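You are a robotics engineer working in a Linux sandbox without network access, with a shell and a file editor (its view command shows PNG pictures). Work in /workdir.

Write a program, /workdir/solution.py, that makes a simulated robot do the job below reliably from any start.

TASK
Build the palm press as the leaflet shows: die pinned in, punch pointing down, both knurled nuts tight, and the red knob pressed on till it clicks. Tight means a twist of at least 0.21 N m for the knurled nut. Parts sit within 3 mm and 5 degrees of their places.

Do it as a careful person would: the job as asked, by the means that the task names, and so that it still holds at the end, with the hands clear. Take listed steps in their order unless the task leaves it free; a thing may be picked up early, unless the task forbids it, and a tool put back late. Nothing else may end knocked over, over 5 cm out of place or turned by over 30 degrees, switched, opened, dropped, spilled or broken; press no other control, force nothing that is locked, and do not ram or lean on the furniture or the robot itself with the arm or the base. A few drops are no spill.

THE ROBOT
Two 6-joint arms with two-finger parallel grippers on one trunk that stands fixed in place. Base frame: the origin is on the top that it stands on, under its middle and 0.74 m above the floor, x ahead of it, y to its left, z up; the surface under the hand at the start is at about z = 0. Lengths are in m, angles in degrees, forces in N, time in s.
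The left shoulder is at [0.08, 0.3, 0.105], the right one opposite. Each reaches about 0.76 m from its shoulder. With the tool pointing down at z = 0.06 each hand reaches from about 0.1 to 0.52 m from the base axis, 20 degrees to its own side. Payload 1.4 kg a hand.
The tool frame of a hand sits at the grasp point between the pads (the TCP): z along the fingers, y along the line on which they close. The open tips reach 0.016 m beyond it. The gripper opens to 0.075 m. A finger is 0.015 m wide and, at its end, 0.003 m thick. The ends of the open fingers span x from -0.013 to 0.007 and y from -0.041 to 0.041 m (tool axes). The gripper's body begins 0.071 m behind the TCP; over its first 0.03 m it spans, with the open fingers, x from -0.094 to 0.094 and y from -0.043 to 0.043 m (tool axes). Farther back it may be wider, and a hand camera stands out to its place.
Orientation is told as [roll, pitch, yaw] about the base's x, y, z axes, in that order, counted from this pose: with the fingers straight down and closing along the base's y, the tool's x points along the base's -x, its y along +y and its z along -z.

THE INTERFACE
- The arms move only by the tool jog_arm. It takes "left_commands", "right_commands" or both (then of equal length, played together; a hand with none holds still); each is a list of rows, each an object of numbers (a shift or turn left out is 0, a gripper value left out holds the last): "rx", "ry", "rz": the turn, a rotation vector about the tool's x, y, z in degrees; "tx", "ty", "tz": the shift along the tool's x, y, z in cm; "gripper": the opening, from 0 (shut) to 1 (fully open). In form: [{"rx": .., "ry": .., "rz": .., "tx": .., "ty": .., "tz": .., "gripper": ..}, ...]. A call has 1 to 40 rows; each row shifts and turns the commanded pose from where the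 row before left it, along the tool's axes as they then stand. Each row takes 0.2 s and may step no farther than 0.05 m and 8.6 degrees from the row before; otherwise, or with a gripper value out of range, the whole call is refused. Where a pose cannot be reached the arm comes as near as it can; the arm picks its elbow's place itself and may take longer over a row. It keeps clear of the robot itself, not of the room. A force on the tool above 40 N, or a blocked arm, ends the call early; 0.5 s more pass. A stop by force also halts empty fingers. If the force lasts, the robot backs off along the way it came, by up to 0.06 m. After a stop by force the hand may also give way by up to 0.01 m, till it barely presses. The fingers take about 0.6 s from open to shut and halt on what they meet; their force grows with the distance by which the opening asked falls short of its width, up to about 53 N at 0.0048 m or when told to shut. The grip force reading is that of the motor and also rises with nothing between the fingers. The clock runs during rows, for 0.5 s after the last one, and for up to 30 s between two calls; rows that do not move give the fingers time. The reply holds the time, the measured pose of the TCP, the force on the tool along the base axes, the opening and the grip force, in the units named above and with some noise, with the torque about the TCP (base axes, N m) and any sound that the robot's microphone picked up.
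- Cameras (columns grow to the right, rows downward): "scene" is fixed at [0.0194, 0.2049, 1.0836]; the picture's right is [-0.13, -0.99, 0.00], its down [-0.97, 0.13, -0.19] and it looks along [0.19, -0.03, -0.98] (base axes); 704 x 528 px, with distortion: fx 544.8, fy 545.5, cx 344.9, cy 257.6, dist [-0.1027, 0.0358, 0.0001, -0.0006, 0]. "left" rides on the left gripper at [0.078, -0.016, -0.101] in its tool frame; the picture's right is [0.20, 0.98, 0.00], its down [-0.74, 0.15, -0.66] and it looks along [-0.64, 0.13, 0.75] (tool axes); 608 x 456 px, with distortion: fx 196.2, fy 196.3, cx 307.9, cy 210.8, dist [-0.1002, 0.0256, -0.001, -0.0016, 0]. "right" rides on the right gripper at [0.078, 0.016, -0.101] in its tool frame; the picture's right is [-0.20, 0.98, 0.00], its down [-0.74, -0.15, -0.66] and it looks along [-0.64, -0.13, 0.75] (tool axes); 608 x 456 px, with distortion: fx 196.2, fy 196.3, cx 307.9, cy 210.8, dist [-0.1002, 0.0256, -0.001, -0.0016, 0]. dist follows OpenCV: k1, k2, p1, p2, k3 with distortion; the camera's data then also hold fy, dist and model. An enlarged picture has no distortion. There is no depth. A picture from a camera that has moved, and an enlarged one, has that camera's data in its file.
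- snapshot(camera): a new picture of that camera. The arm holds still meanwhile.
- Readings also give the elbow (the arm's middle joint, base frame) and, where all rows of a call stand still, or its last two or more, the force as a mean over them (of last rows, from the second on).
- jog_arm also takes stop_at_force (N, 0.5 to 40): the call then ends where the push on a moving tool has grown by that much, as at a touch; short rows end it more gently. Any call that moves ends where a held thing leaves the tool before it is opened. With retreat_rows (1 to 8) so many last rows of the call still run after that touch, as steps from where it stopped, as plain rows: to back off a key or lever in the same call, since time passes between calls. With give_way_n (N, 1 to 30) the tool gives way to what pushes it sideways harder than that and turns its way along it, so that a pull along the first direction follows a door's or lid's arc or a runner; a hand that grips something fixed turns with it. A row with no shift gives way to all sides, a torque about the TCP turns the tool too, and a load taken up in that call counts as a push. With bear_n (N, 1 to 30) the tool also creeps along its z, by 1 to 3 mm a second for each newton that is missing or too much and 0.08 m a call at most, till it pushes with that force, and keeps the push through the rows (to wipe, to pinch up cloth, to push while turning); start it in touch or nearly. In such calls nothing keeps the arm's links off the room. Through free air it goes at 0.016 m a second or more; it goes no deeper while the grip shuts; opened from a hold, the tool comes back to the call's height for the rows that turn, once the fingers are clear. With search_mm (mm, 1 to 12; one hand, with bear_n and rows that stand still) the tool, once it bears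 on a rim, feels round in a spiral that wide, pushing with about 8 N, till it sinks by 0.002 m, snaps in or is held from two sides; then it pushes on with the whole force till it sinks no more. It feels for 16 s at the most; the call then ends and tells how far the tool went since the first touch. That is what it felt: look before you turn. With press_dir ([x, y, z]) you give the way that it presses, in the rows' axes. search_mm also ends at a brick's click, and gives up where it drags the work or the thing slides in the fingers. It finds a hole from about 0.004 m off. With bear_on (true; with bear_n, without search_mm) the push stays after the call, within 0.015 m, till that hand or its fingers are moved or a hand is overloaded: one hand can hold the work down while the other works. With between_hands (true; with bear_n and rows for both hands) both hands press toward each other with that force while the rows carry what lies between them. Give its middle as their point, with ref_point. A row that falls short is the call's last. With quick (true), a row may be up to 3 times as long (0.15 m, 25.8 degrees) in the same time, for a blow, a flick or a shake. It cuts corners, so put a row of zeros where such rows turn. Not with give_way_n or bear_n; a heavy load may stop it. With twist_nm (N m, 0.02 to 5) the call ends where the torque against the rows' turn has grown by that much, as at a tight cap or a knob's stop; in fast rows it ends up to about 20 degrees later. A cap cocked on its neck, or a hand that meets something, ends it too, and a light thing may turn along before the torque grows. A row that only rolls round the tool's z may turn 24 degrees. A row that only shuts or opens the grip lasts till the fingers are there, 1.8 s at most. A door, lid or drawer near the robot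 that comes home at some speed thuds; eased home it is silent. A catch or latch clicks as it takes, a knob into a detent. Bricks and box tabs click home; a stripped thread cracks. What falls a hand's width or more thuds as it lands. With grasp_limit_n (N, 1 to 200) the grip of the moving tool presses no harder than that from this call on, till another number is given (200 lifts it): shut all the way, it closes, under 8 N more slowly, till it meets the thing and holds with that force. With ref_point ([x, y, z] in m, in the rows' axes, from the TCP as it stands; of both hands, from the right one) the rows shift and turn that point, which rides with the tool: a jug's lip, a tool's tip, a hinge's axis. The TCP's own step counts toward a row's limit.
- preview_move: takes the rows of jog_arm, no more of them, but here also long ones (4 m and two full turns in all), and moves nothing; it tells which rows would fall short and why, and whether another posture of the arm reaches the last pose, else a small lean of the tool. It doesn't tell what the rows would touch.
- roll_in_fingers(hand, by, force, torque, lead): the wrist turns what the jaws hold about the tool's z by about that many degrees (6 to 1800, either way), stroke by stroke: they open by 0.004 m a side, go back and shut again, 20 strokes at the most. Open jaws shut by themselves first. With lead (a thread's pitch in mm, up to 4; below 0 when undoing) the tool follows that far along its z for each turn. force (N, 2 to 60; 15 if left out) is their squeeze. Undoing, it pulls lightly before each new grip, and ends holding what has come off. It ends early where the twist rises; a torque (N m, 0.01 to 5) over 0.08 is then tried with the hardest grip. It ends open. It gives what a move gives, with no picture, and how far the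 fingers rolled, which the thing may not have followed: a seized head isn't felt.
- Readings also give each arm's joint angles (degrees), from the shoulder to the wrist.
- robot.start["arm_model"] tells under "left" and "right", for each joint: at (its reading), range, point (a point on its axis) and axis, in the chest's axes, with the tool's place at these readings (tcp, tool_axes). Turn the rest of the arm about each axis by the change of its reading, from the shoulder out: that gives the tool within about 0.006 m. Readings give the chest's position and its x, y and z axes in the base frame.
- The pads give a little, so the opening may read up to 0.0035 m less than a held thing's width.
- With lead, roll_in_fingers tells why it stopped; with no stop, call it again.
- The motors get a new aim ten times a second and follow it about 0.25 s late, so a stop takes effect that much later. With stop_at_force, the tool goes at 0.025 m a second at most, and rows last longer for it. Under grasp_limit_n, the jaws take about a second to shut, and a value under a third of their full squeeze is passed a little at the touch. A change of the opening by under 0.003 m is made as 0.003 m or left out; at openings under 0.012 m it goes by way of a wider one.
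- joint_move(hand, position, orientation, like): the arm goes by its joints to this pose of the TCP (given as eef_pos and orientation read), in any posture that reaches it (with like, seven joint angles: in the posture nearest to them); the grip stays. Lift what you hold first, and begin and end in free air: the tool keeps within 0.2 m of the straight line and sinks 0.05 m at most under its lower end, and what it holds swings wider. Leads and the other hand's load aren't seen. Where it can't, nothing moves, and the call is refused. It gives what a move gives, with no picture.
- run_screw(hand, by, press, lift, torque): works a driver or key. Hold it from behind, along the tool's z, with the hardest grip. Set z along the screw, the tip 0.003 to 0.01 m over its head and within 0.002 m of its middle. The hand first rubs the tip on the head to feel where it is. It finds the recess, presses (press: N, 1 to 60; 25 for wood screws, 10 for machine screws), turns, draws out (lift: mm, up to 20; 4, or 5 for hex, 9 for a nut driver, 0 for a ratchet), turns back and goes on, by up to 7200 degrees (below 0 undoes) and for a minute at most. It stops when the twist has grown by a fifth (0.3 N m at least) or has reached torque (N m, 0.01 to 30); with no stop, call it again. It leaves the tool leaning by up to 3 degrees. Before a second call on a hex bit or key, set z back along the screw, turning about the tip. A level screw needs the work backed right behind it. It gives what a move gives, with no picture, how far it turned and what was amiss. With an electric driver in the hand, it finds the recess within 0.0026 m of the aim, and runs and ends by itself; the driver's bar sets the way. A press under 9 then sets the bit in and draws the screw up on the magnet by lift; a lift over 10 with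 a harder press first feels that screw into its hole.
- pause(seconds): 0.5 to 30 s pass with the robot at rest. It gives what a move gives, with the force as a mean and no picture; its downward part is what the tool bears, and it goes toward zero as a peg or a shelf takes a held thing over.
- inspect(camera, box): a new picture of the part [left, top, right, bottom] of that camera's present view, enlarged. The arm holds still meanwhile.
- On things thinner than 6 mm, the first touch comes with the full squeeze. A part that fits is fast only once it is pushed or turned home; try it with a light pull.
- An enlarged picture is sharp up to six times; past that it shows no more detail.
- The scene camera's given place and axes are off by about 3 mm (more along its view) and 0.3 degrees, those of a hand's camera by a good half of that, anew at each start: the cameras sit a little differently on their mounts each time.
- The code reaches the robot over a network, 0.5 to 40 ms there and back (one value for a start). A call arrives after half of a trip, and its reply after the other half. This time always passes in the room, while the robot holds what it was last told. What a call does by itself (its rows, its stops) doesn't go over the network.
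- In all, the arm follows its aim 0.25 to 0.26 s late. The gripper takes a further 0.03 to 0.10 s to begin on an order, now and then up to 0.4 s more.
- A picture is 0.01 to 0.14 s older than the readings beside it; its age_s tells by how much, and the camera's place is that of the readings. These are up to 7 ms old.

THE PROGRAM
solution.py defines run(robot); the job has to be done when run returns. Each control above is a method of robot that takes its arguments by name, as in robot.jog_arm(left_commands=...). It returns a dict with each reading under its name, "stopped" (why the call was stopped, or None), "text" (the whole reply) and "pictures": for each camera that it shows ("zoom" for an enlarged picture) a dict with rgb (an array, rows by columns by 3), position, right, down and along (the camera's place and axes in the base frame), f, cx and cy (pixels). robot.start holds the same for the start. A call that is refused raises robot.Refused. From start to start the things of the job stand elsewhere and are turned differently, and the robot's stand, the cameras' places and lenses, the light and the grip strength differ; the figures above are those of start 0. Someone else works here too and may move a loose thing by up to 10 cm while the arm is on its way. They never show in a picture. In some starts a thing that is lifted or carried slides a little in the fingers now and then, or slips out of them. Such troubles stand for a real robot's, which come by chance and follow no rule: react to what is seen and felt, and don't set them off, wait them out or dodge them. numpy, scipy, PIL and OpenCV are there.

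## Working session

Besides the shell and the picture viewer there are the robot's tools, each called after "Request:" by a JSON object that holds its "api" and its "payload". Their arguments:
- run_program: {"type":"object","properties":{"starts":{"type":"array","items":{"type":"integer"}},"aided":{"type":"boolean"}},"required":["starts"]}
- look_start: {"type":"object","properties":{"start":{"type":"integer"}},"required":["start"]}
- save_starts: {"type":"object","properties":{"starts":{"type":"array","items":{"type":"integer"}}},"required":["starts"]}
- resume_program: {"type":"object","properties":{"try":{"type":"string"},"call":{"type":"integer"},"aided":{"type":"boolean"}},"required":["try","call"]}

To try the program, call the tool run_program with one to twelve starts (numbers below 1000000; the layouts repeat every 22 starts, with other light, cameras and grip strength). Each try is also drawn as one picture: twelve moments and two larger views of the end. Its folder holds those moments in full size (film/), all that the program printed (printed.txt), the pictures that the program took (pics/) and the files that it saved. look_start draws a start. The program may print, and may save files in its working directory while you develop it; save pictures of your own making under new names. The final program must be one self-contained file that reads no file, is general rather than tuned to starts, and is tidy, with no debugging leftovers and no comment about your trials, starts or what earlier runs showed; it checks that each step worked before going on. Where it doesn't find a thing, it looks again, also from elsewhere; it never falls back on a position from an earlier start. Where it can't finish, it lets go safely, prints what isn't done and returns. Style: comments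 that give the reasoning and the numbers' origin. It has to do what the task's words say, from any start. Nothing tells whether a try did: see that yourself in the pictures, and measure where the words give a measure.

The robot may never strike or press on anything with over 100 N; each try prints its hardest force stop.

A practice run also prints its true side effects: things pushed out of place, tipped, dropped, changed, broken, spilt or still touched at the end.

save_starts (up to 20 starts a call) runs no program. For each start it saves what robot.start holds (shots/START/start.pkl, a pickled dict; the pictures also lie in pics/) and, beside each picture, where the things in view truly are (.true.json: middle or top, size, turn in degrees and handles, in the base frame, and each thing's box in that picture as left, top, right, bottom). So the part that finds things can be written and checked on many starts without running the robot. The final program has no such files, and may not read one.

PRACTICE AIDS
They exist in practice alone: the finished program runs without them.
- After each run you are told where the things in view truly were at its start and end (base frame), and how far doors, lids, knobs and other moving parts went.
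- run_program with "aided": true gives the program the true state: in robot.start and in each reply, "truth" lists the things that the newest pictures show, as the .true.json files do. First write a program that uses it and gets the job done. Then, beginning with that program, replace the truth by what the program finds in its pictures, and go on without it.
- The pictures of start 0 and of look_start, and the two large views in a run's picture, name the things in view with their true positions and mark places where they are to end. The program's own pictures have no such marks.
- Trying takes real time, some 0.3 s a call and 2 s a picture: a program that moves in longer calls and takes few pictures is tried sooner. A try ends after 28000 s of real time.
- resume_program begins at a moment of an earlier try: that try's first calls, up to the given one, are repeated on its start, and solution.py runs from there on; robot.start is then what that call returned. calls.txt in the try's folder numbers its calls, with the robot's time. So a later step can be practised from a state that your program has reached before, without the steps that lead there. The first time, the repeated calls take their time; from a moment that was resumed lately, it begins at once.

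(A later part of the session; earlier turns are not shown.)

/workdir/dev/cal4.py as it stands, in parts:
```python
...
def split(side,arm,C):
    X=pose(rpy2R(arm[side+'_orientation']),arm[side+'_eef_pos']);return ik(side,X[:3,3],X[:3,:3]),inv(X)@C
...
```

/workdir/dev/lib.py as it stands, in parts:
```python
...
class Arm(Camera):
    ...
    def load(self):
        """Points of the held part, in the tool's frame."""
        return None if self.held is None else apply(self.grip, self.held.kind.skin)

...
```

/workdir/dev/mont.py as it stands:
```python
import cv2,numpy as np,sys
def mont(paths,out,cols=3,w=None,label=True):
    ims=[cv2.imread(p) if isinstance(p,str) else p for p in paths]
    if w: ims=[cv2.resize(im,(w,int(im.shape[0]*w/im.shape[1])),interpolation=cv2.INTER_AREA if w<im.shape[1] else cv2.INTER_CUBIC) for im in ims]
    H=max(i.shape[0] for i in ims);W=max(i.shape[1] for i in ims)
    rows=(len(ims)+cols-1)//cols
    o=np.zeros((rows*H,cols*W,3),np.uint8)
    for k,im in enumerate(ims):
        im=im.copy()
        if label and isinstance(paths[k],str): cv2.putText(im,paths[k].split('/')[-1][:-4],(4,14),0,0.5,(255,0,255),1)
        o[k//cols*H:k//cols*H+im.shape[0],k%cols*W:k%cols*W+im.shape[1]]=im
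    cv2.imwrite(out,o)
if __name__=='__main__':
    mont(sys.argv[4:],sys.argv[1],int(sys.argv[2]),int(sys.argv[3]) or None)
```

```bash
cd /workdir/dev; cat src/55_finding.py src/35_colours.py
```

```text
# ---------------------------------------------------------------- finding things on the table

CELL = 2 * MM
TABLE_TOP = np.moveaxis(np.mgrid[-0.06:0.68:CELL, -0.68:0.62:CELL, 0.01:0.011], 0, -1)[:, :, 0]
# A thing's score is the sum of two shares: of its paint and edges, and of the edges that fit within
# a pixel. From LIKELY on it is kept, and from SURE on it needs no second look.
LIKELY, SURE = 1.0, 1.27


def among_things(table, camera, picture, *but):
    """Tell the picture what stands in its view: the things known for sure and the robot itself."""
    things = [thing for thing in table.standing(*but) if thing.score > SURE] + MAST
    for arm in table.arms:
        things += table.bodies(arm)[:1] if arm is camera else table.bodies(arm, PARKED)
        if arm.held and arm.held not in but:
            things.append(Thing(arm.held.kind, arm.pose @ arm.grip))
    picture.hiders = picture.hiders + [(thing.kind.solids, thing.T) for thing in things]
    return picture


def ways_to_lie(kind, rest):
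    """This rest at each heading, 12 degrees apart, that looks different."""
    still = kind.round and abs(rest[2, 2]) > 0.99
    half = any(abs((rest @ alike @ inv(rest))[2, 2] - 1) < 0.01 for alike in kind.alike[1:])
    return [spin(yaw * DEG) @ rest for yaw in ((0,) if still else range(0, 180 if half else 360, 12))]


def guesses(table, view, patch, kinds, whole):
    """Each way in which one of the kinds could lie so that its paint, or the `whole`, makes this patch."""
    pixel, area = view.project(patch.mean(0)), len(patch) * CELL ** 2
    for kind in kinds:
        # Parts are laid out upright, but for the ram plate, which tips off its narrow punch.
        rests = kind.rests if kind in table.astray or kind is RAM else kind.rests[:1]
        floors = (0, PLATE_TOP * MM) if kind in table.astray else (0,)
        for (number, rest), floor in itertools.product(enumerate(rests), floors):
            for T in ways_to_lie(kind, raised(rest, floor)):
                shape = apply(T, kind.corners if whole else kind.painted)
                middle = (shape.min(0) + shape.max(0)) / 2
                move = view.on_level(pixel, middle[2])[0] - middle
                shadow = view.on_level(view.project(shape + move), patch[:, 2].mean())[:, :2]
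                # Part of it may be hidden, or it may run together with a neighbour.
                if (0.3 < area / cv2.contourArea(cv2.convexHull(np.float32(shadow))) < 3
                        and (kind not in PARTS or from_arms(move) < 0.6 and abs(table.floor(move) - floor) < MM)):
                    yield number > 0, Thing(kind, pose(at=move) @ T)


def doubt_of(T, across, yaw):
    """The covariance of a lying thing's pose; height and lean are open where it is propped up."""
    propped = np.abs(T[2, :3]).max() < np.cos(3 * DEG)
    return spread(across, 4, 5, yaw) if propped else spread(across, 1, 0.5, yaw)


def in_view(picture, kind, T):
    """1 if three quarters of the thing show. A few edges of a hidden thing may fit by chance."""
    return min(picture.shows(apply(T, kind.skin)).mean() / 0.75, 1)


def best_of(picture, finds):
    """The find with the best score; between close ones of its kind the picture's details decide."""
    best = max(finds, key=lambda thing: thing.score, default=None)
    close = [thing for thing in finds if thing.kind is best.kind and thing.score > best.score - 0.2]
    return max(close, key=lambda thing: evidence(thing.kind.solids, thing.T, picture), default=None)


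def best_guess(picture, options, slide, tries=2):
    """The option that the picture bears out best, after each has been slid and fitted; or None."""
    clues, slid, fitted = {}, [], []
    for thing in options:
        kind = thing.kind
        if kind not in clues:
            clues[kind] = Clues(picture, thing.middle, kind.radius / 25)
        slid.append((*clues[kind].slide(kind, thing.T, slide), kind))
    slid.sort(key=lambda result: -result[0])
    slid = sorted(((merit * in_view(picture, kind, T), T, kind) for merit, T, kind in slid[:20]),
                  key=lambda result: -result[0])
    for kind in clues:
        for merit, T, _ in [result for result in slid if result[2] is kind][:tries]:
            if merit > max(0.25, 0.7 * slid[0][0]):
                start = clues[kind].slide(kind, T, 4 * MM)[1]
                reaches = np.array([4, 3, 2, 1.2]) / clues[kind].scale
                T, agreement, _ = fit(kind.solids, start, [picture], doubt_of(T, 6, 6),
                                      [*np.maximum(reaches, 3), 3, 2], kind.middle)
                score = (clues[kind].match(kind, T, 1)[0] + agreement) * in_view(picture, kind, T)
                if T[2, :3] @ start[2, :3] > np.cos(15 * DEG):
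                    fitted.append(Thing(kind, T, float(score)))
    if options: note("guess", picture, *((lambda t: (t.kind, t.T))(max(fitted, key=lambda t: t.score)) if fitted else ()), n=len(options), best=sorted([(round(t.score, 2), t.kind.name) for t in fitted])[::-1][:3], at=options[0].middle)
    return best_of(picture, fitted)


def suspicion(table, thing):
    """What to take off a find's score where chance fits are common."""
    # The white margin of the leaflet, with its printed lines, looks like a pale part on its side.
    at_leaflet = thing.kind.paint == "pale" and lean_of(thing.T) > 20 * DEG and any(
        leaflet.distance(thing.skin).min() < 8 * MM for leaflet in table.best(LEAFLET))
    again = any(other.kind is thing.kind and norm(other.middle - thing.middle) < 20 * MM for other in table.disproved)
    return 0.4 * at_leaflet + 0.25 * again


def admit(table, thing):
    """Take a find into the list of things, unless a better one takes the same room."""
    if thing is None or thing.score < LIKELY:
        return False
    rivals = [other for other in table.standing() if other.overlaps(thing)]
    if any(rival.score >= thing.score or rival.built or rival is table.base for rival in rivals):
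        return False
    table.things = [other for other in table.things if other not in rivals] + [thing]
    return True


def find_leaflet(table, pictures):
    """Try the leaflet all over the far table: bright paper, a dark green panel, darker table round it.

    Its upper half is left out, since the wall behind is as bright.
    """
    rest = LEAFLET.rests[0]
    paper = np.array([(0, y, z) for y in range(-200, 201, 50) for z in (6, 95, 140)])
    panel = np.array([(0, y, z) for y in (-168, -140, -100, -73) for z in (19, 48, 76)])
    around = np.array([(0, y, -14) for y in range(-200, 201, 50)] + [(0, y, z) for y in (222, -222) for z in (10, 30)])
    places, yaws = np.mgrid[0.4:0.66:0.008, -0.4:0.4:0.01, 0:1].reshape(3, -1).T, np.arange(-30, 31, 3) * DEG
    merit = np.zeros((len(yaws), len(places)))
    for picture in pictures:
        bright = ramp(picture.smooth.sum(2) / picture.grey.sum(), 1.1, 1.5)
        green = paints(picture.smooth, picture.grey, 40)["green"]
        for (k, yaw), (points, image) in itertools.product(
                enumerate(yaws), ((paper, bright), (panel, (green + 1 - bright) / 2), (around, 1 - bright))):
            pixels = np.float32(picture.project(apply(spin(yaw) @ rest, points * MM) + places[:, None]))
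            merit[k] += cv2.remap(image, pixels, None, cv2.INTER_LINEAR, borderValue=0.3).mean(1) / 3 / len(pictures)
    # Plain table under a plain wall reaches two thirds.
    if merit.max() > 0.74:
        k, n = np.unravel_index(merit.argmax(), merit.shape)
        T = fit(LEAFLET.solids, pose(rz(yaws[k]), places[n]) @ rest, pictures, spread(6, 0.5, 0.5, 2),
                (6, 4, 3, 2), LEAFLET.middle)[0]
        note("leaflet", pictures[1], LEAFLET, T, merit=merit.max(), at=apply(T, LEAFLET.middle))
        table.things.append(Thing(LEAFLET, T))


def identify(table, camera, wide, paint, patch, kinds):
    """What makes this patch of paint, if anything known does. Upright things are tried first."""
    if paint is None:
        kinds = [kind for kind in lacking(table, kinds) if kind in table.astray]
    options = list(guesses(table, wide, patch, [kind for kind in kinds if paint in (kind.paint, None)], paint is None))
    if not options:
        return None
    points = np.vstack([patch[::5], *(thing.corners for _, thing in options)])
    picture = among_things(table, camera, camera.look(points))
    keep_patch(picture, paint or "blot", patch)
    slide, finds = 0.8 * np.linalg.norm(patch - patch.mean(0), axis=1).max() + 4 * MM, []
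    for tipped in (False, True):
        if found := best_guess(picture, [thing for other, thing in options if other == tipped], slide, 2 + 2 * tipped):
            found.score -= suspicion(table, found)
            if found.score > SURE + 0.15 and found.kind not in table.astray and not tipped:
                return found
            finds.append(found)
    return best_of(picture, finds)


def find_rod(table, camera, block):
    """The rod is hard to see by its paint, so try it in each of the block's two holes."""
    options = [Thing(ROD, block.T @ shift(x * MM, 0, 6 * MM)) for x in (26.5, -26.5)]
    if all(in_view(camera.view(), ROD, rod.T) == 1 for rod in options):
        picture = among_things(table, camera, camera.look(np.vstack([rod.corners for rod in options])), block)
        picture.hiders.append(([Box((-50, 50), (-25, 25), (0, 21))], block.T))
        admit(table, best_guess(picture, options, 3 * MM))


def survey(table, camera, kinds=LOOSE):
    """Add the things that show in this camera's view. Returns the places that were not made out."""
    wide = among_things(table, camera, camera.snapshot())
    keep_patch(wide, None, None)
    kinds = [kind for kind in kinds if sum(thing.built for thing in table.best(kind)) < kind.count]
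    # What has fallen may lie on the plate of the press as well, so that is searched just over its top.
    ground = TABLE_TOP.copy()
    thorough = table.astray & set(lacking(table, kinds))
    if thorough:
        ground[table.floor(ground) > 0, 2] = (PLATE_TOP + 1) * MM
    pixels = wide.project(ground).astype(np.float32)
    # A hand's camera judges nothing from a view that is flatter than 30 degrees.
    rays = ground - wide.eye
    framed = (((pixels > 2) & (pixels < wide.size - 3)).all(2) & (rays @ wide.T[:3, 2] > 0)
              & (np.linalg.norm(rays[..., :2], axis=2) < (2.5 if camera is table.scene else 1.75) * wide.eye[2]))
    if table.base:
        framed &= ground[..., 1] < table.base.T[1, 3] + LEFT_EDGE
    image = cv2.remap(wide.rgb, pixels, None, cv2.INTER_LINEAR, borderMode=cv2.BORDER_REPLICATE)
    image, unsure = cv2.blur(np.float32(image), (2, 2)), []
    masks = paints(image, wide.grey, 70 * MM / CELL)
    if thorough:
        # Paint does not show a white part in sunlight, or the dark rod.
        masks[None] = blots(image, 50 * MM / CELL)
    for paint, sure in masks.items():
        left, changed = (sure > 0.5) & framed & ((paint != "green") | (table.floor(ground) == 0)), True
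        for _ in range(12):
            if changed:
                covered = left.copy()
                covered[left] = ~wide.shows(ground[left])
                left &= cv2.dilate(np.uint8(covered), np.ones((5, 5), np.uint8)) == 0
                # Slivers along known things go; holes and shadows within one thing are bridged.
                left = cv2.morphologyEx(np.uint8(left), cv2.MORPH_OPEN, np.ones((3, 3), np.uint8)) > 0
                labels = cv2.connectedComponents(cv2.dilate(np.uint8(left), np.ones((3, 3), np.uint8)))[1]
            patch = left & (labels == np.bincount(labels[left], minlength=1).argmax())
            if patch.sum() < 15:
                break
            found = identify(table, camera, wide, paint, ground[patch], kinds)
            changed = admit(table, found)
            if changed:
                wide.hiders.append((found.kind.solids, found.T))
            else:
                left &= ~patch
            if found and 0.6 < found.score < SURE:
                unsure.append(np.r_[found.middle[:2], table.floor(found.middle) + 12 * MM])
    for block in table.best(BLOCK) if ROD in lacking(table, kinds) else ():
        find_rod(table, camera, block)
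    return unsure


def lacking(table, kinds):
    """Those of the kinds of which not every one has been seen for sure."""
    return [kind for kind in kinds if sum(thing.score > SURE for thing in table.best(kind)) < kind.count]


def lookouts(table):
    """Postures with the hand about 0.2 m high and bent down as far as it goes."""
    for arm, swing, (shoulder, elbow), roll in itertools.product(
            table.arms, range(-105, 106, 15), ((-25, 106), (10, 70)), (-100, -50, 0, 50, 100)):
        yield arm, np.array([swing, shoulder, elbow, 84, 90, roll]) * DEG


def well_seen(table, arm, q, spots):
    """Which spots of the table the hand's camera sees steeply and near enough from joint angles q."""
    view = among_things(table, arm, arm.view(arm.error.tool(q)[0]))
    rays = spots - view.eye
    near = np.linalg.norm(rays[:, :2], axis=1) < 1.5 * view.eye[2]
    near[near] = view.shows(spots[near], 25) & view.shows(spots[near] + 30 * MM * UP, 25)
    return near


def look_over(table, kinds, centre=(0.25, 0), radius=1.0):
    """Survey the table round this point, from lookout after lookout, till these kinds are found."""
    spots = TABLE_TOP[5::20, 5::20].reshape(-1, 3)
    spots = spots + np.outer(table.floor(spots) + 2 * MM, UP)
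    spots = spots[(np.linalg.norm(spots[:, :2] - centre[:2], axis=1) < radius)
                  & (from_arms(spots) < 0.56) & (from_arms(spots) > 0.06)
                  & (spots[:, 1] < table.base.T[1, 3] + LEFT_EDGE)]
    options = [(arm, q + table.random.normal(0, 1.5 * DEG, 6) * [3, 1, 1, 0, 0, 3])
               for arm, q in lookouts(table) if arm.held is None]
    least, doubted = max(len(spots) // 100, 1), []
    for _ in range(12):
        sure = [thing for thing in table.standing() if thing.score > SURE]
        spots = spots[nearest(spots[:, None], sure + MAST) > 10 * MM]
        if not lacking(table, kinds) or not len(spots):
            break
        seen = [well_seen(table, arm, q, spots).sum() for arm, q in options]
        for k in np.argsort(seen)[::-1]:
            arm, q = options[k]
            if table.clearance(arm, q, FULL_GAP, table.standing())[0] > 25 * MM:
                break
        if seen[k] < least:
            break
        del options[k]
        table.travel(arm, q, FULL_GAP)
        unsure = survey(table, arm)
        note("lookout", side=arm.side, q=str(np.round(q / DEG)), gain=int(seen[k]), of=len(spots), lack=[k.name for k in lacking(table, kinds)])
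        spots = spots[~well_seen(table, arm, q, spots)]
        # What was not made out gets a second look, from elsewhere.
        for place in unsure:
            if sum(norm(place - other) < 30 * MM for other in doubted) < 2:
                doubted.append(place)
                spots = np.vstack([spots, np.tile(place, (8, 1))])
    if not lacking(table, PARTS):
        table.things = [thing for thing in table.things if thing in table.best(thing.kind)]


# ---------------------------------------------------------------- finding things in pictures

def ramp(value, low, high):
    return np.clip((value - low) / (high - low), 0, 1)


def table_colour(picture):
    """The table is grey, so its median colour in a wide picture gives the light's cast."""
    grid = np.mgrid[0.1:0.45:0.02, -0.5:0.5:0.02, 0:1].reshape(3, -1).T
    columns, rows = picture.project(grid[picture.shows(grid)]).astype(int).T
    return np.median(picture.smooth[rows, columns] if len(rows) > 20
                     else picture.smooth.reshape(-1, 3), axis=0)


def paints(image, grey, window):
    """For each pixel, how surely (0 to 1) it is red, warm (brass, yellow, wood), green or pale.

    Pale is what outshines the table within `window` pixels, so that sunlit patches do not count.
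    """
    r, g, b = np.moveaxis(np.log(image * (grey.mean() / grey).astype(np.float32) + 12), 2, 0)
    red = ramp(r - g, 0.35, 0.55) * ramp((r - g) - (g - b), 0.15, 0.35)
    warm = ramp(r - b, 0.25, 0.45) * ramp(g - b, 0.12, 0.25) * (1 - red)
    green = ramp(g - r, 0.12, 0.25) * ramp(g - b, -0.08, 0.0)
    g = np.ascontiguousarray(g)
    # The opening alone would take the shadows round things for the table's own brightness.
    step = max(int(window / 8), 1)
    table = np.maximum(cv2.morphologyEx(g, cv2.MORPH_OPEN, np.ones((int(window) | 1,) * 2, np.uint8)),
                       cv2.resize(percentile_filter(g[::step, ::step], 35, 15), g.shape[::-1]))
    pale = ramp(g - table, 0.2, 0.4) * (1 - np.maximum(np.maximum(red, warm), green))
    return {"green": green, "red": red, "pale": pale, "warm": warm}


def blots(image, window):
    """What is a fifth lighter or darker than the `window` pixels round it, whatever its paint."""
    green = np.uint8(np.clip(image[..., 1], 0, 255))
    odd = np.abs(np.log((green + 12.0) / (cv2.medianBlur(green, int(window) | 1) + 12.0))) > 0.2
    return cv2.morphologyEx(np.uint8(odd), cv2.MORPH_CLOSE, np.ones((5, 5), np.uint8))


class Clues:
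    """A picture shrunk to `grain` metres a pixel at some point: its paints, and its edges by direction."""

    def __init__(self, picture, point, grain):
        self.picture = picture
        depth = max((point - picture.eye) @ picture.T[:3, 2], 0.03)
        self.scale = float(np.clip(depth / picture.focal[0] / grain, 0.1, 1))
        image = cv2.resize(picture.rgb, None, fx=self.scale, fy=self.scale,
                           interpolation=cv2.INTER_AREA).astype(np.float32)
        # No pale part is over 45 mm wide.
        self.paints = paints(image, picture.grey, 45 * MM / depth * picture.focal[0] * self.scale)
        light = cv2.GaussianBlur(np.log(image + 12), (0, 0), 0.7)
        dx, dy = (cv2.Sobel(light, -1, 1 - k, k) / 8 for k in (0, 1))
        self.edges = np.empty((8, *image.shape[:2]), np.float32)
        for k, angle in enumerate(np.arange(8) * np.pi / 8):
            c, s = np.float32(np.cos(angle)), np.float32(np.sin(angle))
            across = np.linalg.norm(dx * c + dy * s, axis=2) - np.linalg.norm(dy * c - dx * s, axis=2)
            self.edges[k] = ramp(across, 0.01, 0.12)

    def shrunk(self, pixels):
        return np.round((pixels + 0.5) * self.scale - 0.5).astype(int)

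    def edge_points(self, kind, T):
        """Points on the edges of a thing at T, and which of the eight directions each has."""
        points, _, normals = outline(kind.solids, T, self.picture, 2 / self.scale)
        return points, np.round(np.arctan2(normals[:, 1], normals[:, 0]) / (np.pi / 8)).astype(int) % 8

    def shifted(self, kind, T, shifts):
        """The merit (1 at most) and pose for the one of these shifts that puts most edges on edges."""
        points, bins = self.edge_points(kind, T)
        pixels = self.shrunk(self.picture.project(points + shifts[:, None]))
        columns, rows = np.moveaxis(np.clip(pixels, 0, np.array(self.edges.shape[:0:-1]) - 1), 2, 0)
        merits = self.edges[bins, rows, columns].sum(1) / max(len(bins), 12)
        return merits.max(), pose(at=shifts[merits.argmax()]) @ T

    def stencil(self, kind, T, corner, size):
        """Masks of where each paint of the kind shows, and (under None) of the whole thing."""
        masks = {}
        for solid in kind.solids:
            shape = (self.picture.project(apply(T, solid.corners)) + 0.5) * self.scale - 0.5 - corner
            hull = cv2.convexHull((np.clip(shape, -2000, 2000) * 16).astype(np.int32))
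            for paint in {solid.paint, None}:
                cv2.fillConvexPoly(masks.setdefault(paint, np.zeros(size[::-1], np.uint8)), hull, 1, shift=4)
        return masks

    def match(self, kind, T, reach):
        """Slide the thing, as it would look at T, up to `reach` shrunk pixels each way.

        Returns the best merit (edges where it has edges, its paint inside and none round it;
        1 at most) and the shift in pixels of the picture.
        """
        points, bins = self.edge_points(kind, T)
        if len(points) < 12:
            return 0.0, np.zeros(2)
        pixels = self.shrunk(self.picture.project(points))
        corner, size = pixels.min(0) - 4, np.ptp(pixels, axis=0) + 9

        def window(image, outside):
            move = np.float32([[1, 0, reach - corner[0]], [0, 1, reach - corner[1]]])
            return cv2.warpAffine(image, move, tuple(size + 2 * reach), flags=cv2.INTER_NEAREST,
                                  borderValue=outside)

        span = 2 * reach + 1
        edges = [window(image, 0.3) for image in self.edges]
        merit = sum(edges[k][y:y + span, x:x + span] for (x, y), k in zip(pixels - corner, bins)) / len(bins)
        masks = self.stencil(kind, T, corner, size)
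        inside = masks[kind.paint] > sum(masks[paint] for paint in masks if paint not in (kind.paint, None))
        band = (cv2.dilate(masks[None], np.ones((7, 7), np.uint8))
                - cv2.dilate(masks[None], np.ones((3, 3), np.uint8)))
        template = (inside / max(inside.sum(), 1) - band / max(band.sum(), 1)).astype(np.float32)
        merit += cv2.matchTemplate(window(self.paints[kind.paint], 0.5), template, cv2.TM_CCORR)
        _, best, _, at = cv2.minMaxLoc(merit)
        return best / 2, (np.array(at) - reach) / self.scale

    def slide(self, kind, T, distance):
        """The merit and pose of the thing after sliding it up to `distance` over the table."""
        middle = apply(T, kind.middle)
        depth = max((middle - self.picture.eye) @ self.picture.T[:3, 2], 0.03)
        merit, move = self.match(kind, T, int(distance / depth * self.picture.focal[0] * self.scale) + 1)
        found = self.picture.on_level(self.picture.project(middle) + move, middle[2])[0]
        return merit, pose(at=found - middle) @ T
```

```bash
cd /workdir/dev; R=../runs/036_start132; python3 mont.py /workdir/view/a.png 3 700 $R/pics/004_scene.png $R/pics/006_left.png $R/n/001_guess.jpg $R/pics/012_right.png $R/n/003_guess.jpg $R/n/002_guess.jpg
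```

```text
(no output)
```

View /workdir/view/a.png

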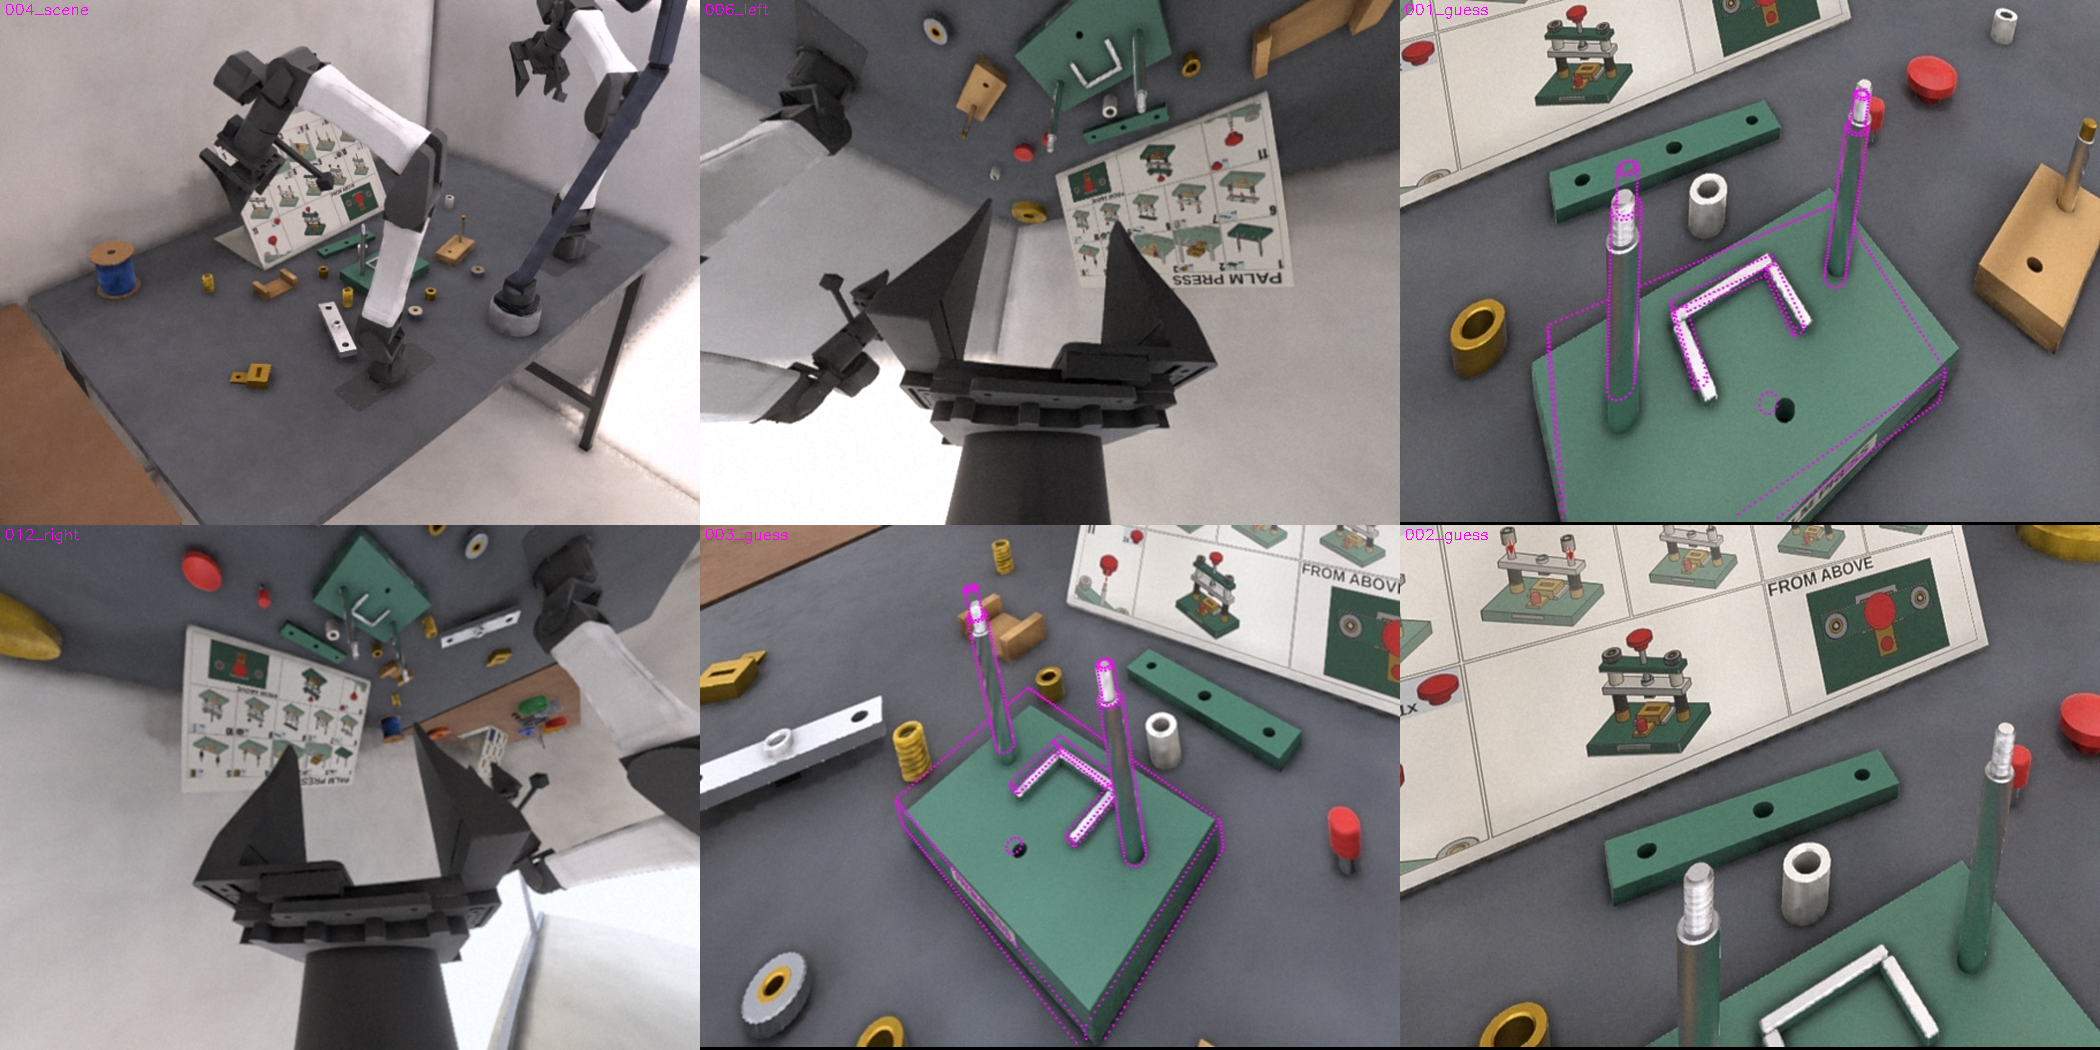

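```bash
cd /workdir/dev; cat src/40_arm.py src/50_table.py; python3 - <<'E'
import json,glob,numpy as np
seen={}
for f in glob.glob('/workdir/runs/*/pics/000_scene.json')+glob.glob('/workdir/shots/*/pics/*scene.json'):
    if 'true' in f: continue
    d=json.load(open(f)); k=f.split('/')[3].split('start')[-1]
    seen[int(k)]=np.round(d['position'],2)
for k in sorted(seen): print(k,k%22,seen[k],end=' | ')
E
```

```text
# ---------------------------------------------------------------- the arms
# Link lengths and joint ranges are those of robot.start["arm_model"], taken to the posture with
# the upper arm upright and the fingers down. Its third joint is fixed and is left out here.

ARM_BASE = {"left": np.array([0.06, 0.3, 0.105]), "right": np.array([0.06, -0.3, 0.105])}
MIRROR = {"left": 1.0, "right": -1.0}
SHOULDER_OUT, UPPER_ARM, FOREARM, WRIST_DROP = 0.02, 0.264, np.array([0.245, 0.0, 0.06]), 0.074
WRIST_TO_TCP = np.array([0.044, 0.0, 0.1663])
JOINT_LOW = np.array([-148, -88, 24, -88, 2, -118]) * DEG      # the elbow is straight at 14 degrees
JOINT_HIGH = np.array([173, 118, 175, 88, 178, 118]) * DEG
STIFFNESS = np.array([80, 80, 80, 5, 5, 5])     # N m per radian, measured by pressing on the table
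FULL_GAP = 0.075


def rotations(axis, angles):
    """One rotation matrix about x, y or z (axis 0, 1, 2) for each angle."""
    b, c = (axis + 1) % 3, (axis + 2) % 3
    R = np.zeros((len(angles), 3, 3))
    R[:, axis, axis] = 1
    R[:, b, b] = R[:, c, c] = np.cos(angles)
    R[:, c, b] = np.sin(angles)
    R[:, b, c] = -R[:, c, b]
    return R


def forward(side, q):
    """Tool poses, and the shoulder, elbow and two wrist points, for rows of joint angles."""
    q, s = np.atleast_2d(q), MIRROR[side]
    swing = rotations(2, -s * q[:, 0])
    pitch = np.cumsum(q[:, 1:4] - [0, np.pi / 2, np.pi / 2], axis=1)
    upper, fore, wrist = (swing @ rotations(1, pitch[:, k]) for k in range(3))
    links = [swing[:, :, 0] * SHOULDER_OUT, upper[:, :, 2] * UPPER_ARM, fore @ FOREARM,
             -wrist[:, :, 2] * WRIST_DROP]
    joints = ARM_BASE[side] + np.cumsum(np.stack(links, axis=1), axis=1)
    T = np.tile(np.eye(4), (len(q), 1, 1))
    T[:, :3, :3] = (wrist @ rotations(0, s * (q[:, 4] - np.pi / 2))
                    @ rotations(2, s * q[:, 5]) @ FINGERS_DOWN)
    T[:, :3, 3] = joints[:, 3] + T[:, :3, :3] @ WRIST_TO_TCP
    return T, joints


def inverse(side, T):
    """Joint angles (elbow up) for tool poses; the arm is stretched out where it is too short."""
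    T, s = np.reshape(T, (-1, 4, 4)), MIRROR[side]
    wrist = T[:, :3, 3] - T[:, :3, :3] @ WRIST_TO_TCP - ARM_BASE[side]
    swing = np.arctan2(wrist[:, 1], wrist[:, 0])
    M = rotations(2, -swing) @ T[:, :3, :3] @ FINGERS_DOWN
    pitch = np.arctan2(M[:, 0, 2], M[:, 2, 2])
    sway, roll = -np.arcsin(np.clip(M[:, 1, 2], -1, 1)), np.arctan2(M[:, 1, 0], M[:, 1, 1])
    out = np.hypot(wrist[:, 0], wrist[:, 1]) - SHOULDER_OUT + WRIST_DROP * np.sin(pitch)
    up = wrist[:, 2] + WRIST_DROP * np.cos(pitch)
    span = np.hypot(out, up)
    cosine = (UPPER_ARM ** 2 + span ** 2 - FOREARM @ FOREARM) / (2 * UPPER_ARM * span)
    upper = np.arctan2(out, up) - np.arccos(np.clip(cosine, -1, 1))
    fore = (np.arctan2(FOREARM[2], FOREARM[0])
            - np.arctan2(up - UPPER_ARM * np.cos(upper), out - UPPER_ARM * np.sin(upper)))
    return np.c_[-s * swing, upper, fore - upper + np.pi / 2, pitch - fore + np.pi / 2,
                 s * sway + np.pi / 2, s * roll]


def joint_room(q):
    """How far the joint nearest to its end is from it; below zero out of reach."""
    return np.nan_to_num(np.minimum(q - JOINT_LOW, JOINT_HIGH - q).min(-1), nan=-1.0)


def read_pose(reply, side):
    rot = Rotation.from_euler("xyz", reply[side + "_orientation"], degrees=True).as_matrix()
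    return pose(rot @ FINGERS_DOWN, reply[side + "_eef_pos"])


class ArmError:
    """Where the hand truly is for given readings, learnt anew from pictures of the press.

    Terms: a zero error for each joint, sag of the four joints that carry weight, a shift and a
    lean of the arm's foot, and the seat of the camera on the hand.
    """

    # What to expect before any picture: the wrist carries most of the "2 to 6 degrees", and the
    # camera's seat is off by "a good half" of 3 mm and 0.3 degrees.
    SPREAD = np.r_[np.array([2.0, 1.0, 1.0, 3.0, 3.0, 3.0]) * DEG,
                   np.array([0.75, 1.2, 4.5, 4.5]) * DEG,
                   np.array([30.0, 30.0, 6.0]) * MM, np.array([0.5, 1.0]) * DEG,
                   np.full(3, 1.5 * MM), np.full(3, 0.2 * DEG)]

    def __init__(self, side, mount):
        self.side, self.mount = side, mount
        self.forget()

    def forget(self):
        self.terms, self.sightings = np.zeros(len(self.SPREAD)), []

    def recentre(self):
        """Shift the world so that the arm's foot stands where it is said to; returns that shift."""
        move = shift(*-self.terms[10:12])
        self.sightings = [(q, move @ camera, weight) for q, camera, weight in self.sightings]
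        self.terms[10:12] = 0
        return move

    def tool(self, q, terms=None):
        x = self.terms if terms is None else terms
        q = np.atleast_2d(q)
        T, joints = forward(self.side, q)
        # Sag follows the lever of the hand's weight, which acts about 0.07 m beyond the wrist.
        lever = (joints[:, 3] + 0.07 * T[:, :3, 2])[:, None] - joints
        swing = -MIRROR[self.side] * q[:, :1]
        ahead = lever[..., 0] * np.cos(swing) + lever[..., 1] * np.sin(swing)
        aside = lever[:, 3:, 1] * np.cos(swing) - lever[:, 3:, 0] * np.sin(swing)
        bent = q + x[:6]
        bent[:, 1:5] += x[6:10] * np.c_[ahead[:, :3], -MIRROR[self.side] * aside]
        foot = ARM_BASE[self.side]
        stand = pose(turn((x[13], x[14], 0)), foot + x[10:13]) @ pose(at=-foot)
        return stand @ forward(self.side, bent)[0]

    def seat(self, terms=None):
        """The camera's pose in the tool's frame."""
        return nudged(self.mount, (self.terms if terms is None else terms)[15:])

    def joints(self, T):
        """The readings at which the tool truly has the poses T; NaN where it cannot have them."""
        T = np.reshape(T, (-1, 4, 4))
        aim, q = T, inverse(self.side, T)
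        for _ in range(4):
            reached = self.tool(q)
            aim = aim @ np.linalg.inv(reached) @ T
            q = inverse(self.side, aim)
        q[np.abs(reached - T).max((1, 2)) > 2 * MM] = np.nan
        return q

    def learn(self, q, camera, covariance):
        """Add one sighting (the camera's true pose at readings q) and fit all terms again."""
        slack = np.diag(np.r_[np.full(3, 0.3 * MM), np.full(3, 0.08 * DEG)] ** 2)
        weight = np.linalg.cholesky(np.linalg.inv(covariance + slack)).T
        self.sightings.append((q, camera, weight))
        Q, C, W = (np.array(column) for column in zip(*self.sightings[-40:]))

        def misfit(scaled):
            x = scaled * self.SPREAD
            P = self.tool(Q, x) @ self.seat(x)
            off = np.c_[P[:, :3, 3] - C[:, :3, 3],
                        turn_of(P[:, :3, :3] @ C[:, :3, :3].transpose(0, 2, 1))]
            off = np.einsum("nij,nj->ni", W, off)
            # A sighting that is many deviations out is a misfit and counts less.
            damp = (1 + (off ** 2).sum(1, keepdims=True) / 30) ** -0.25
            return np.r_[(off * damp).ravel(), scaled]

        self.terms = least_squares(misfit, self.terms / self.SPREAD, max_nfev=8).x * self.SPREAD



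# ---------------------------------------------------------------- keeping clear of things

ROOMY = 30 * MM     # clearances are told up to this much
# The camera mast leans back from its foot at the origin; each arm stands on a foot of its own.
MAST = [Thing(Kind("mast foot", [Cylinder(110, (0, 45)), Cylinder(75, (0, 130))]), np.eye(4)),
        Thing(Kind("mast", [Cylinder(60, (0, 700))]), pose(ry(-15 * DEG), (0, 0, 0.08)))]
ARM_FOOT = Kind("arm foot", [Cylinder(90, (0, 140))])
# The robot lets no hand come nearer to either foot than this (mapped with preview_move).
KEPT_OUT = [Thing(Kind("kept out", [Capsule(44, 71, 38), Capsule(67, 0, 115)]), shift(*foot[:2]))
            for foot in ARM_BASE.values()]
# The table stands in a corner; its walls and its left edge are counted from the press base.
WALLS = [Kind("far wall", [Box((440, 540), (-740, 900), (0, 900))]),
         Kind("right wall", [Box((-700, 540), (-740, -640), (0, 900))])]
LEFT_EDGE = 0.63
LIFTED = np.array([-12, 75, 82, 90]) * DEG      # joints 2 to 5: hand drawn in, 0.3 m high
PARKED = np.r_[-25 * DEG, LIFTED, 0]            # and swung to the arm's own side
ARM_LINK = Kind("arm link", [Cylinder(2 * LINK_RADIUS / MM, (-30, 290))])
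WHOLE_HAND = Kind("hand", [Box((-96, 96), (-45, 45), (-125, 16)), Cylinder(80, (-260, -125), at=(-44, 0))])


def from_foot(points):
    """The level way from the nearer arm's foot to each point."""
    return (points - np.where(points[..., 1:2] > 0, ARM_BASE["left"], ARM_BASE["right"])) * [1, 1, 0]


def from_arms(points):
    return np.linalg.norm(from_foot(points), axis=-1)


def nearest(points, things, cap=ROOMY):
    """For each row of points (rows by points by 3), the least distance to any of the things."""
    least = np.full(len(points), cap)
    low, high = points.min(1) - cap, points.max(1) + cap
    for thing in things:
        corners = thing.corners
        rows = np.flatnonzero(((low < corners.max(0)) & (high > corners.min(0))).all(1))
        if len(rows):
            row, column = np.nonzero(((points[rows] > corners.min(0) - cap)
                                      & (points[rows] < corners.max(0) + cap)).all(2))
            if len(row):
                np.minimum.at(least, rows[row], thing.distance(points[rows[row], column]))
    return least


def carried(tools, points):
    """Points of the tool's frame, for each of the tool poses."""
    return points @ tools[:, :3, :3].transpose(0, 2, 1) + tools[:, None, :3, 3]


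class Table:
    """What is known to stand on the table, and both arms."""

    def __init__(self, robot):
        self.arms = [Arm(robot, side) for side in MIRROR]
        self.scene = Camera(robot, "scene")
        self.things, self.base = [], None
        self.astray = set()     # kinds of which one may lie any way up, or on the plate of the press
        self.disproved = []     # finds that did not hold from close by
        self.random = np.random.default_rng(0)

    def other(self, arm):
        return self.arms[arm is self.arms[0]]

    def best(self, kind):
        """The likeliest things of a kind, as many as the job has of it."""
        return sorted((thing for thing in self.things if thing.kind is kind),
                      key=lambda thing: -thing.score - 2 * thing.built)[:kind.count]

    def standing(self, *but):
        """The things that no hand holds."""
        return [thing for thing in self.things
                if thing not in but and all(thing is not arm.held for arm in self.arms)]

    def lose(self, thing, near):
        """Forget a part that has fallen or tipped near this point, which is returned."""
        self.things.remove(thing)
        self.astray.add(thing.kind)
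        return near

    def floor(self, points):
        """The height of what lies under these points: the table, or the plate of the press."""
        if self.base is None:
            return np.zeros(np.shape(points)[:-1])
        plate = BASE.solids[0]
        inside = (np.abs(apply(inv(self.base.T), points)[..., :2]) < plate.high[:2]).all(-1)
        return inside * plate.high[2]

    def bodies(self, arm, q=None):
        """An arm's foot, links and hand, as things to keep clear of or to look past."""
        q = arm.q if q is None else q
        joints = forward(arm.side, q)[1][0] + arm.error.terms[10:13]
        ways = np.diff(joints[:3], axis=0)
        return [Thing(ARM_FOOT, pose(at=(ARM_BASE[arm.side] + arm.error.terms[10:13]) * [1, 1, 0])),
                *(Thing(ARM_LINK, pose(tipping(way), start)) for way, start in zip(ways, joints)),
                Thing(WHOLE_HAND, arm.error.tool(q)[0])]

    def clearance(self, arm, q, gap, things, load=None, floor=True):
        """For rows of joint angles: how far the arm, and a load (tool-frame points), keep clear.

        The other arm counts as parked, since it is before this one travels.
        """
        q = np.atleast_2d(q)
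        read, joints = forward(arm.side, q)
        skin = hand_skin(arm.side, gap)
        points = carried(arm.fix @ arm.error.tool(q), skin if load is None else np.vstack([skin, load]))
        around = things + MAST + self.bodies(self.other(arm), PARKED)
        least = np.minimum(nearest(points, around + self.bodies(arm)[:1]), nearest(carried(read, skin), KEPT_OUT))
        if floor:
            least = np.minimum(least, points[..., 2].min(1))
        links = link_points(joints) + arm.error.terms[10:13]
        least = np.minimum(least, nearest(links, around, ROOMY + LINK_RADIUS) - LINK_RADIUS)
        # The hand against its own upper arm, which is slimmer than the joints at its ends.
        upper = links[:, :7, None] - points[:, None, ::8]
        return np.minimum(least, np.linalg.norm(upper, axis=3).min((1, 2)) - 0.8 * LINK_RADIUS)

    def route(self, arm, goal, gap):
        """Rows of joint angles from here to `goal` that keep 20 mm clear, less only at the ends."""
        things, load = self.standing() + self.bodies(self.other(arm)), arm.load
        ends = self.clearance(arm, [arm.q, goal], gap, things, load)
        # Detours go toward the lifted posture, and at random if that is not enough.
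        lifted = [np.r_[q[0], LIFTED, q[5]] for q in (arm.q, goal)]
        for attempt in range(150):
            share = (0, 0.15, 0.3, 0.5, 0.75, 1)[attempt] if attempt < 6 else self.random.uniform(0, 1, (2, 6))
            stops = np.array([arm.q, goal]) + share * (np.array(lifted) - [arm.q, goal])
            if attempt >= 6:
                stops += self.random.normal(0, 15 * DEG * attempt / 150, (2, 6))
            if attempt and joint_room(stops).min() < 3 * DEG:
                continue
            path = rows_through(arm.side, np.vstack([arm.q, stops, goal]))
            places = forward(arm.side, np.vstack([arm.q, path]))[0][:, :3, 3]
            gone = np.cumsum(np.linalg.norm(np.diff(places, axis=0), axis=1))
            need = np.minimum(ends[0] + 0.2 * gone, ends[1] + 0.2 * (gone[-1] - gone)) - 3 * MM
            if (self.clearance(arm, path, gap, things, load) > np.minimum(need, 20 * MM)).all():
                return path
        raise Trouble(f"no free way for the {arm.side} arm")

    def move(self, arm, q, gap=None):
        arm.fix = np.eye(4)
        path = self.route(arm, q, max(arm.opening, gap or 0))
        arm.follow(path, None if gap is None else np.full(len(path), gap))

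    def park(self, arm):
        if np.abs(arm.q - PARKED).max() > 5 * DEG:
            self.move(arm, PARKED)

    def travel(self, arm, q, gap=None):
        """Take the arm to joint angles q through free air; an empty hand sets its gap on the way."""
        self.park(self.other(arm))
        self.move(arm, q, gap)

    def withdraw(self, arm):
        """Go up till the hand and its load are 15 mm clear, or as far as the arm gets.

        The way is straight up; where the robot bars that, it slants away from the nearer arm's foot.
        """
        away = from_foot(arm.pose[:3, 3])
        for slant in (0, 0.4, 1):
            way = UP + slant * away / norm(away)
            path = arm.joints([pose(at=height * way) @ arm.pose for height in np.arange(8, 170, 8) * MM])
            path = path[np.cumprod(joint_room(path) > 0.5 * DEG) > 0]
            if not len(path):
                return
            room = self.clearance(arm, path, arm.opening, self.standing(), arm.load)
            enough = room >= min(15 * MM, room.max())
            with contextlib.suppress(Barred):
                return arm.follow(path[:enough.argmax() + 1], free=False)
        raise Trouble(f"the {arm.side} hand does not get clear")


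def rows_through(side, stops):
    """Joint angles along straight pieces between stops: 25 mm or 7 degrees a row, eased at the ends."""
    fine = np.vstack([np.linspace(a, b, 20) for a, b in zip(stops, stops[1:])])
    T = forward(side, fine)[0]
    moves = np.linalg.norm(np.diff(T[:, :3, 3], axis=0), axis=1) / (25 * MM)
    turns = np.linalg.norm(turn_of(T[1:, :3, :3] @ T[:-1, :3, :3].transpose(0, 2, 1)), axis=1) / (7 * DEG)
    gone = np.r_[0, np.cumsum(np.maximum(moves, turns) + 1e-9)]
    n = int(gone[-1]) + 3
    pace = np.cumsum(np.minimum(np.minimum(np.arange(n) + 1, n - np.arange(n)) / 2.5, 1))
    return np.column_stack([np.interp(pace / pace[-1] * gone[-1], gone, joint) for joint in fine.T])
0 0 [0.02 0.2  1.08] | 1 1 [-0.26  0.53  1.22] | 2 2 [-0.07 -0.16  1.41] | 3 3 [-0.03  0.53  0.89] | 4 4 [-0.21  0.53  0.72] | 5 5 [-0.12  0.48  0.85] | 6 6 [-0.5   0.82  0.96] | 7 7 [-0.15  0.36  0.97] | 8 8 [-0.56  1.39  0.63] | 9 9 [-0.34  0.72  1.16] | 10 10 [-0.23  0.59  1.21] | 11 11 [-0.27  0.64  1.15] | 12 12 [-0.16  0.44  0.85] | 13 13 [-0.1   0.43  0.89] | 14 14 [-0.12 -0.43  0.86] | 15 15 [-0.19 -0.33  0.97] | 16 16 [-0.26  0.64  1.13] | 17 17 [ 0.02 -0.08  1.12] | 18 18 [0.02 0.32 1.03] | 19 19 [-0.24  0.5   0.71] | 20 20 [ 0.   -0.17  1.1 ] | 21 21 [-0.15 -0.13  1.1 ] | 22 0 [-0.3  -0.45  0.7 ] | 23 1 [-0.09 -0.    0.63] | 30 8 [-0.14 -0.04  1.41] | 32 10 [-0.38  0.64  1.09] | 35 13 [-0.2   0.5   0.79] | 44 0 [-0.2  -0.35  0.86] | 45 1 [-0.31  0.47  1.22] | 46 2 [-0.35  0.7   1.14] | 47 3 [-0.13  0.43  0.92] | 54 10 [-0.35  0.5   0.69] | 57 13 [-0.43  0.61  1.06] | 58 14 [-0.36  0.62  1.05] | 61 17 [-0.17 -0.03  1.07] | 70 4 [-0.32  0.39  0.78] | 71 5 [-0.52  0.72  0.88] | 72 6 [ 0.05 -0.17  1.06] | 73 7 [-0.18  0.41  0.93] | 74 8 [-0.26 -0.05  1.37] | 75 9 [-0.25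 -0.37  0.96] | 76 10 [-0.38  0.6   1.13] | 77 11 [-0.07  0.5   0.88] | 79 13 [-0.35  0.5   0.67] | 80 14 [-0.24  0.66  1.1 ] | 83 17 [0.   0.12 1.1 ] | 100 12 [-0.15  0.5   0.8 ] | 103 15 [-0.27 -0.42  0.86] | 104 16 [-0.2   0.45  0.82] | 106 18 [-0.04 -0.38  0.91] | 107 19 [-0.3   0.37  0.78] | 108 20 [-0.08 -0.22  1.07] | 109 21 [-0.15 -0.16  1.09] | 110 0 [-0.2   0.15  1.39] | 111 1 [-0.03  0.15  1.06] | 112 2 [-0.39  0.75  0.32] | 113 3 [-0.17  0.38  0.93] | 114 4 [-0.12  0.48  0.83] | 115 5 [-0.16  0.47  0.84] | 118 8 [-0.11 -0.11  1.41] | 119 9 [-0.28 -0.41  0.92] | 120 10 [-0.21  0.49  0.82] | 121 11 [0.07 0.05 1.1 ] | 123 13 [-0.54  0.72  0.87] | 124 14 [-0.23  0.68  1.1 ] | 125 15 [-0.14 -0.44  0.92] | 126 16 [-0.13  0.52  0.8 ] | 127 17 [0.   0.07 1.11] | 128 18 [0.08 0.27 1.06] | 129 19 [-0.14  0.3   0.94] | 130 20 [-0.04 -0.12  1.1 ] | 131 21 [-0.11  0.01  1.49] | 132 0 [-0.53  0.94  0.8 ] | 
```

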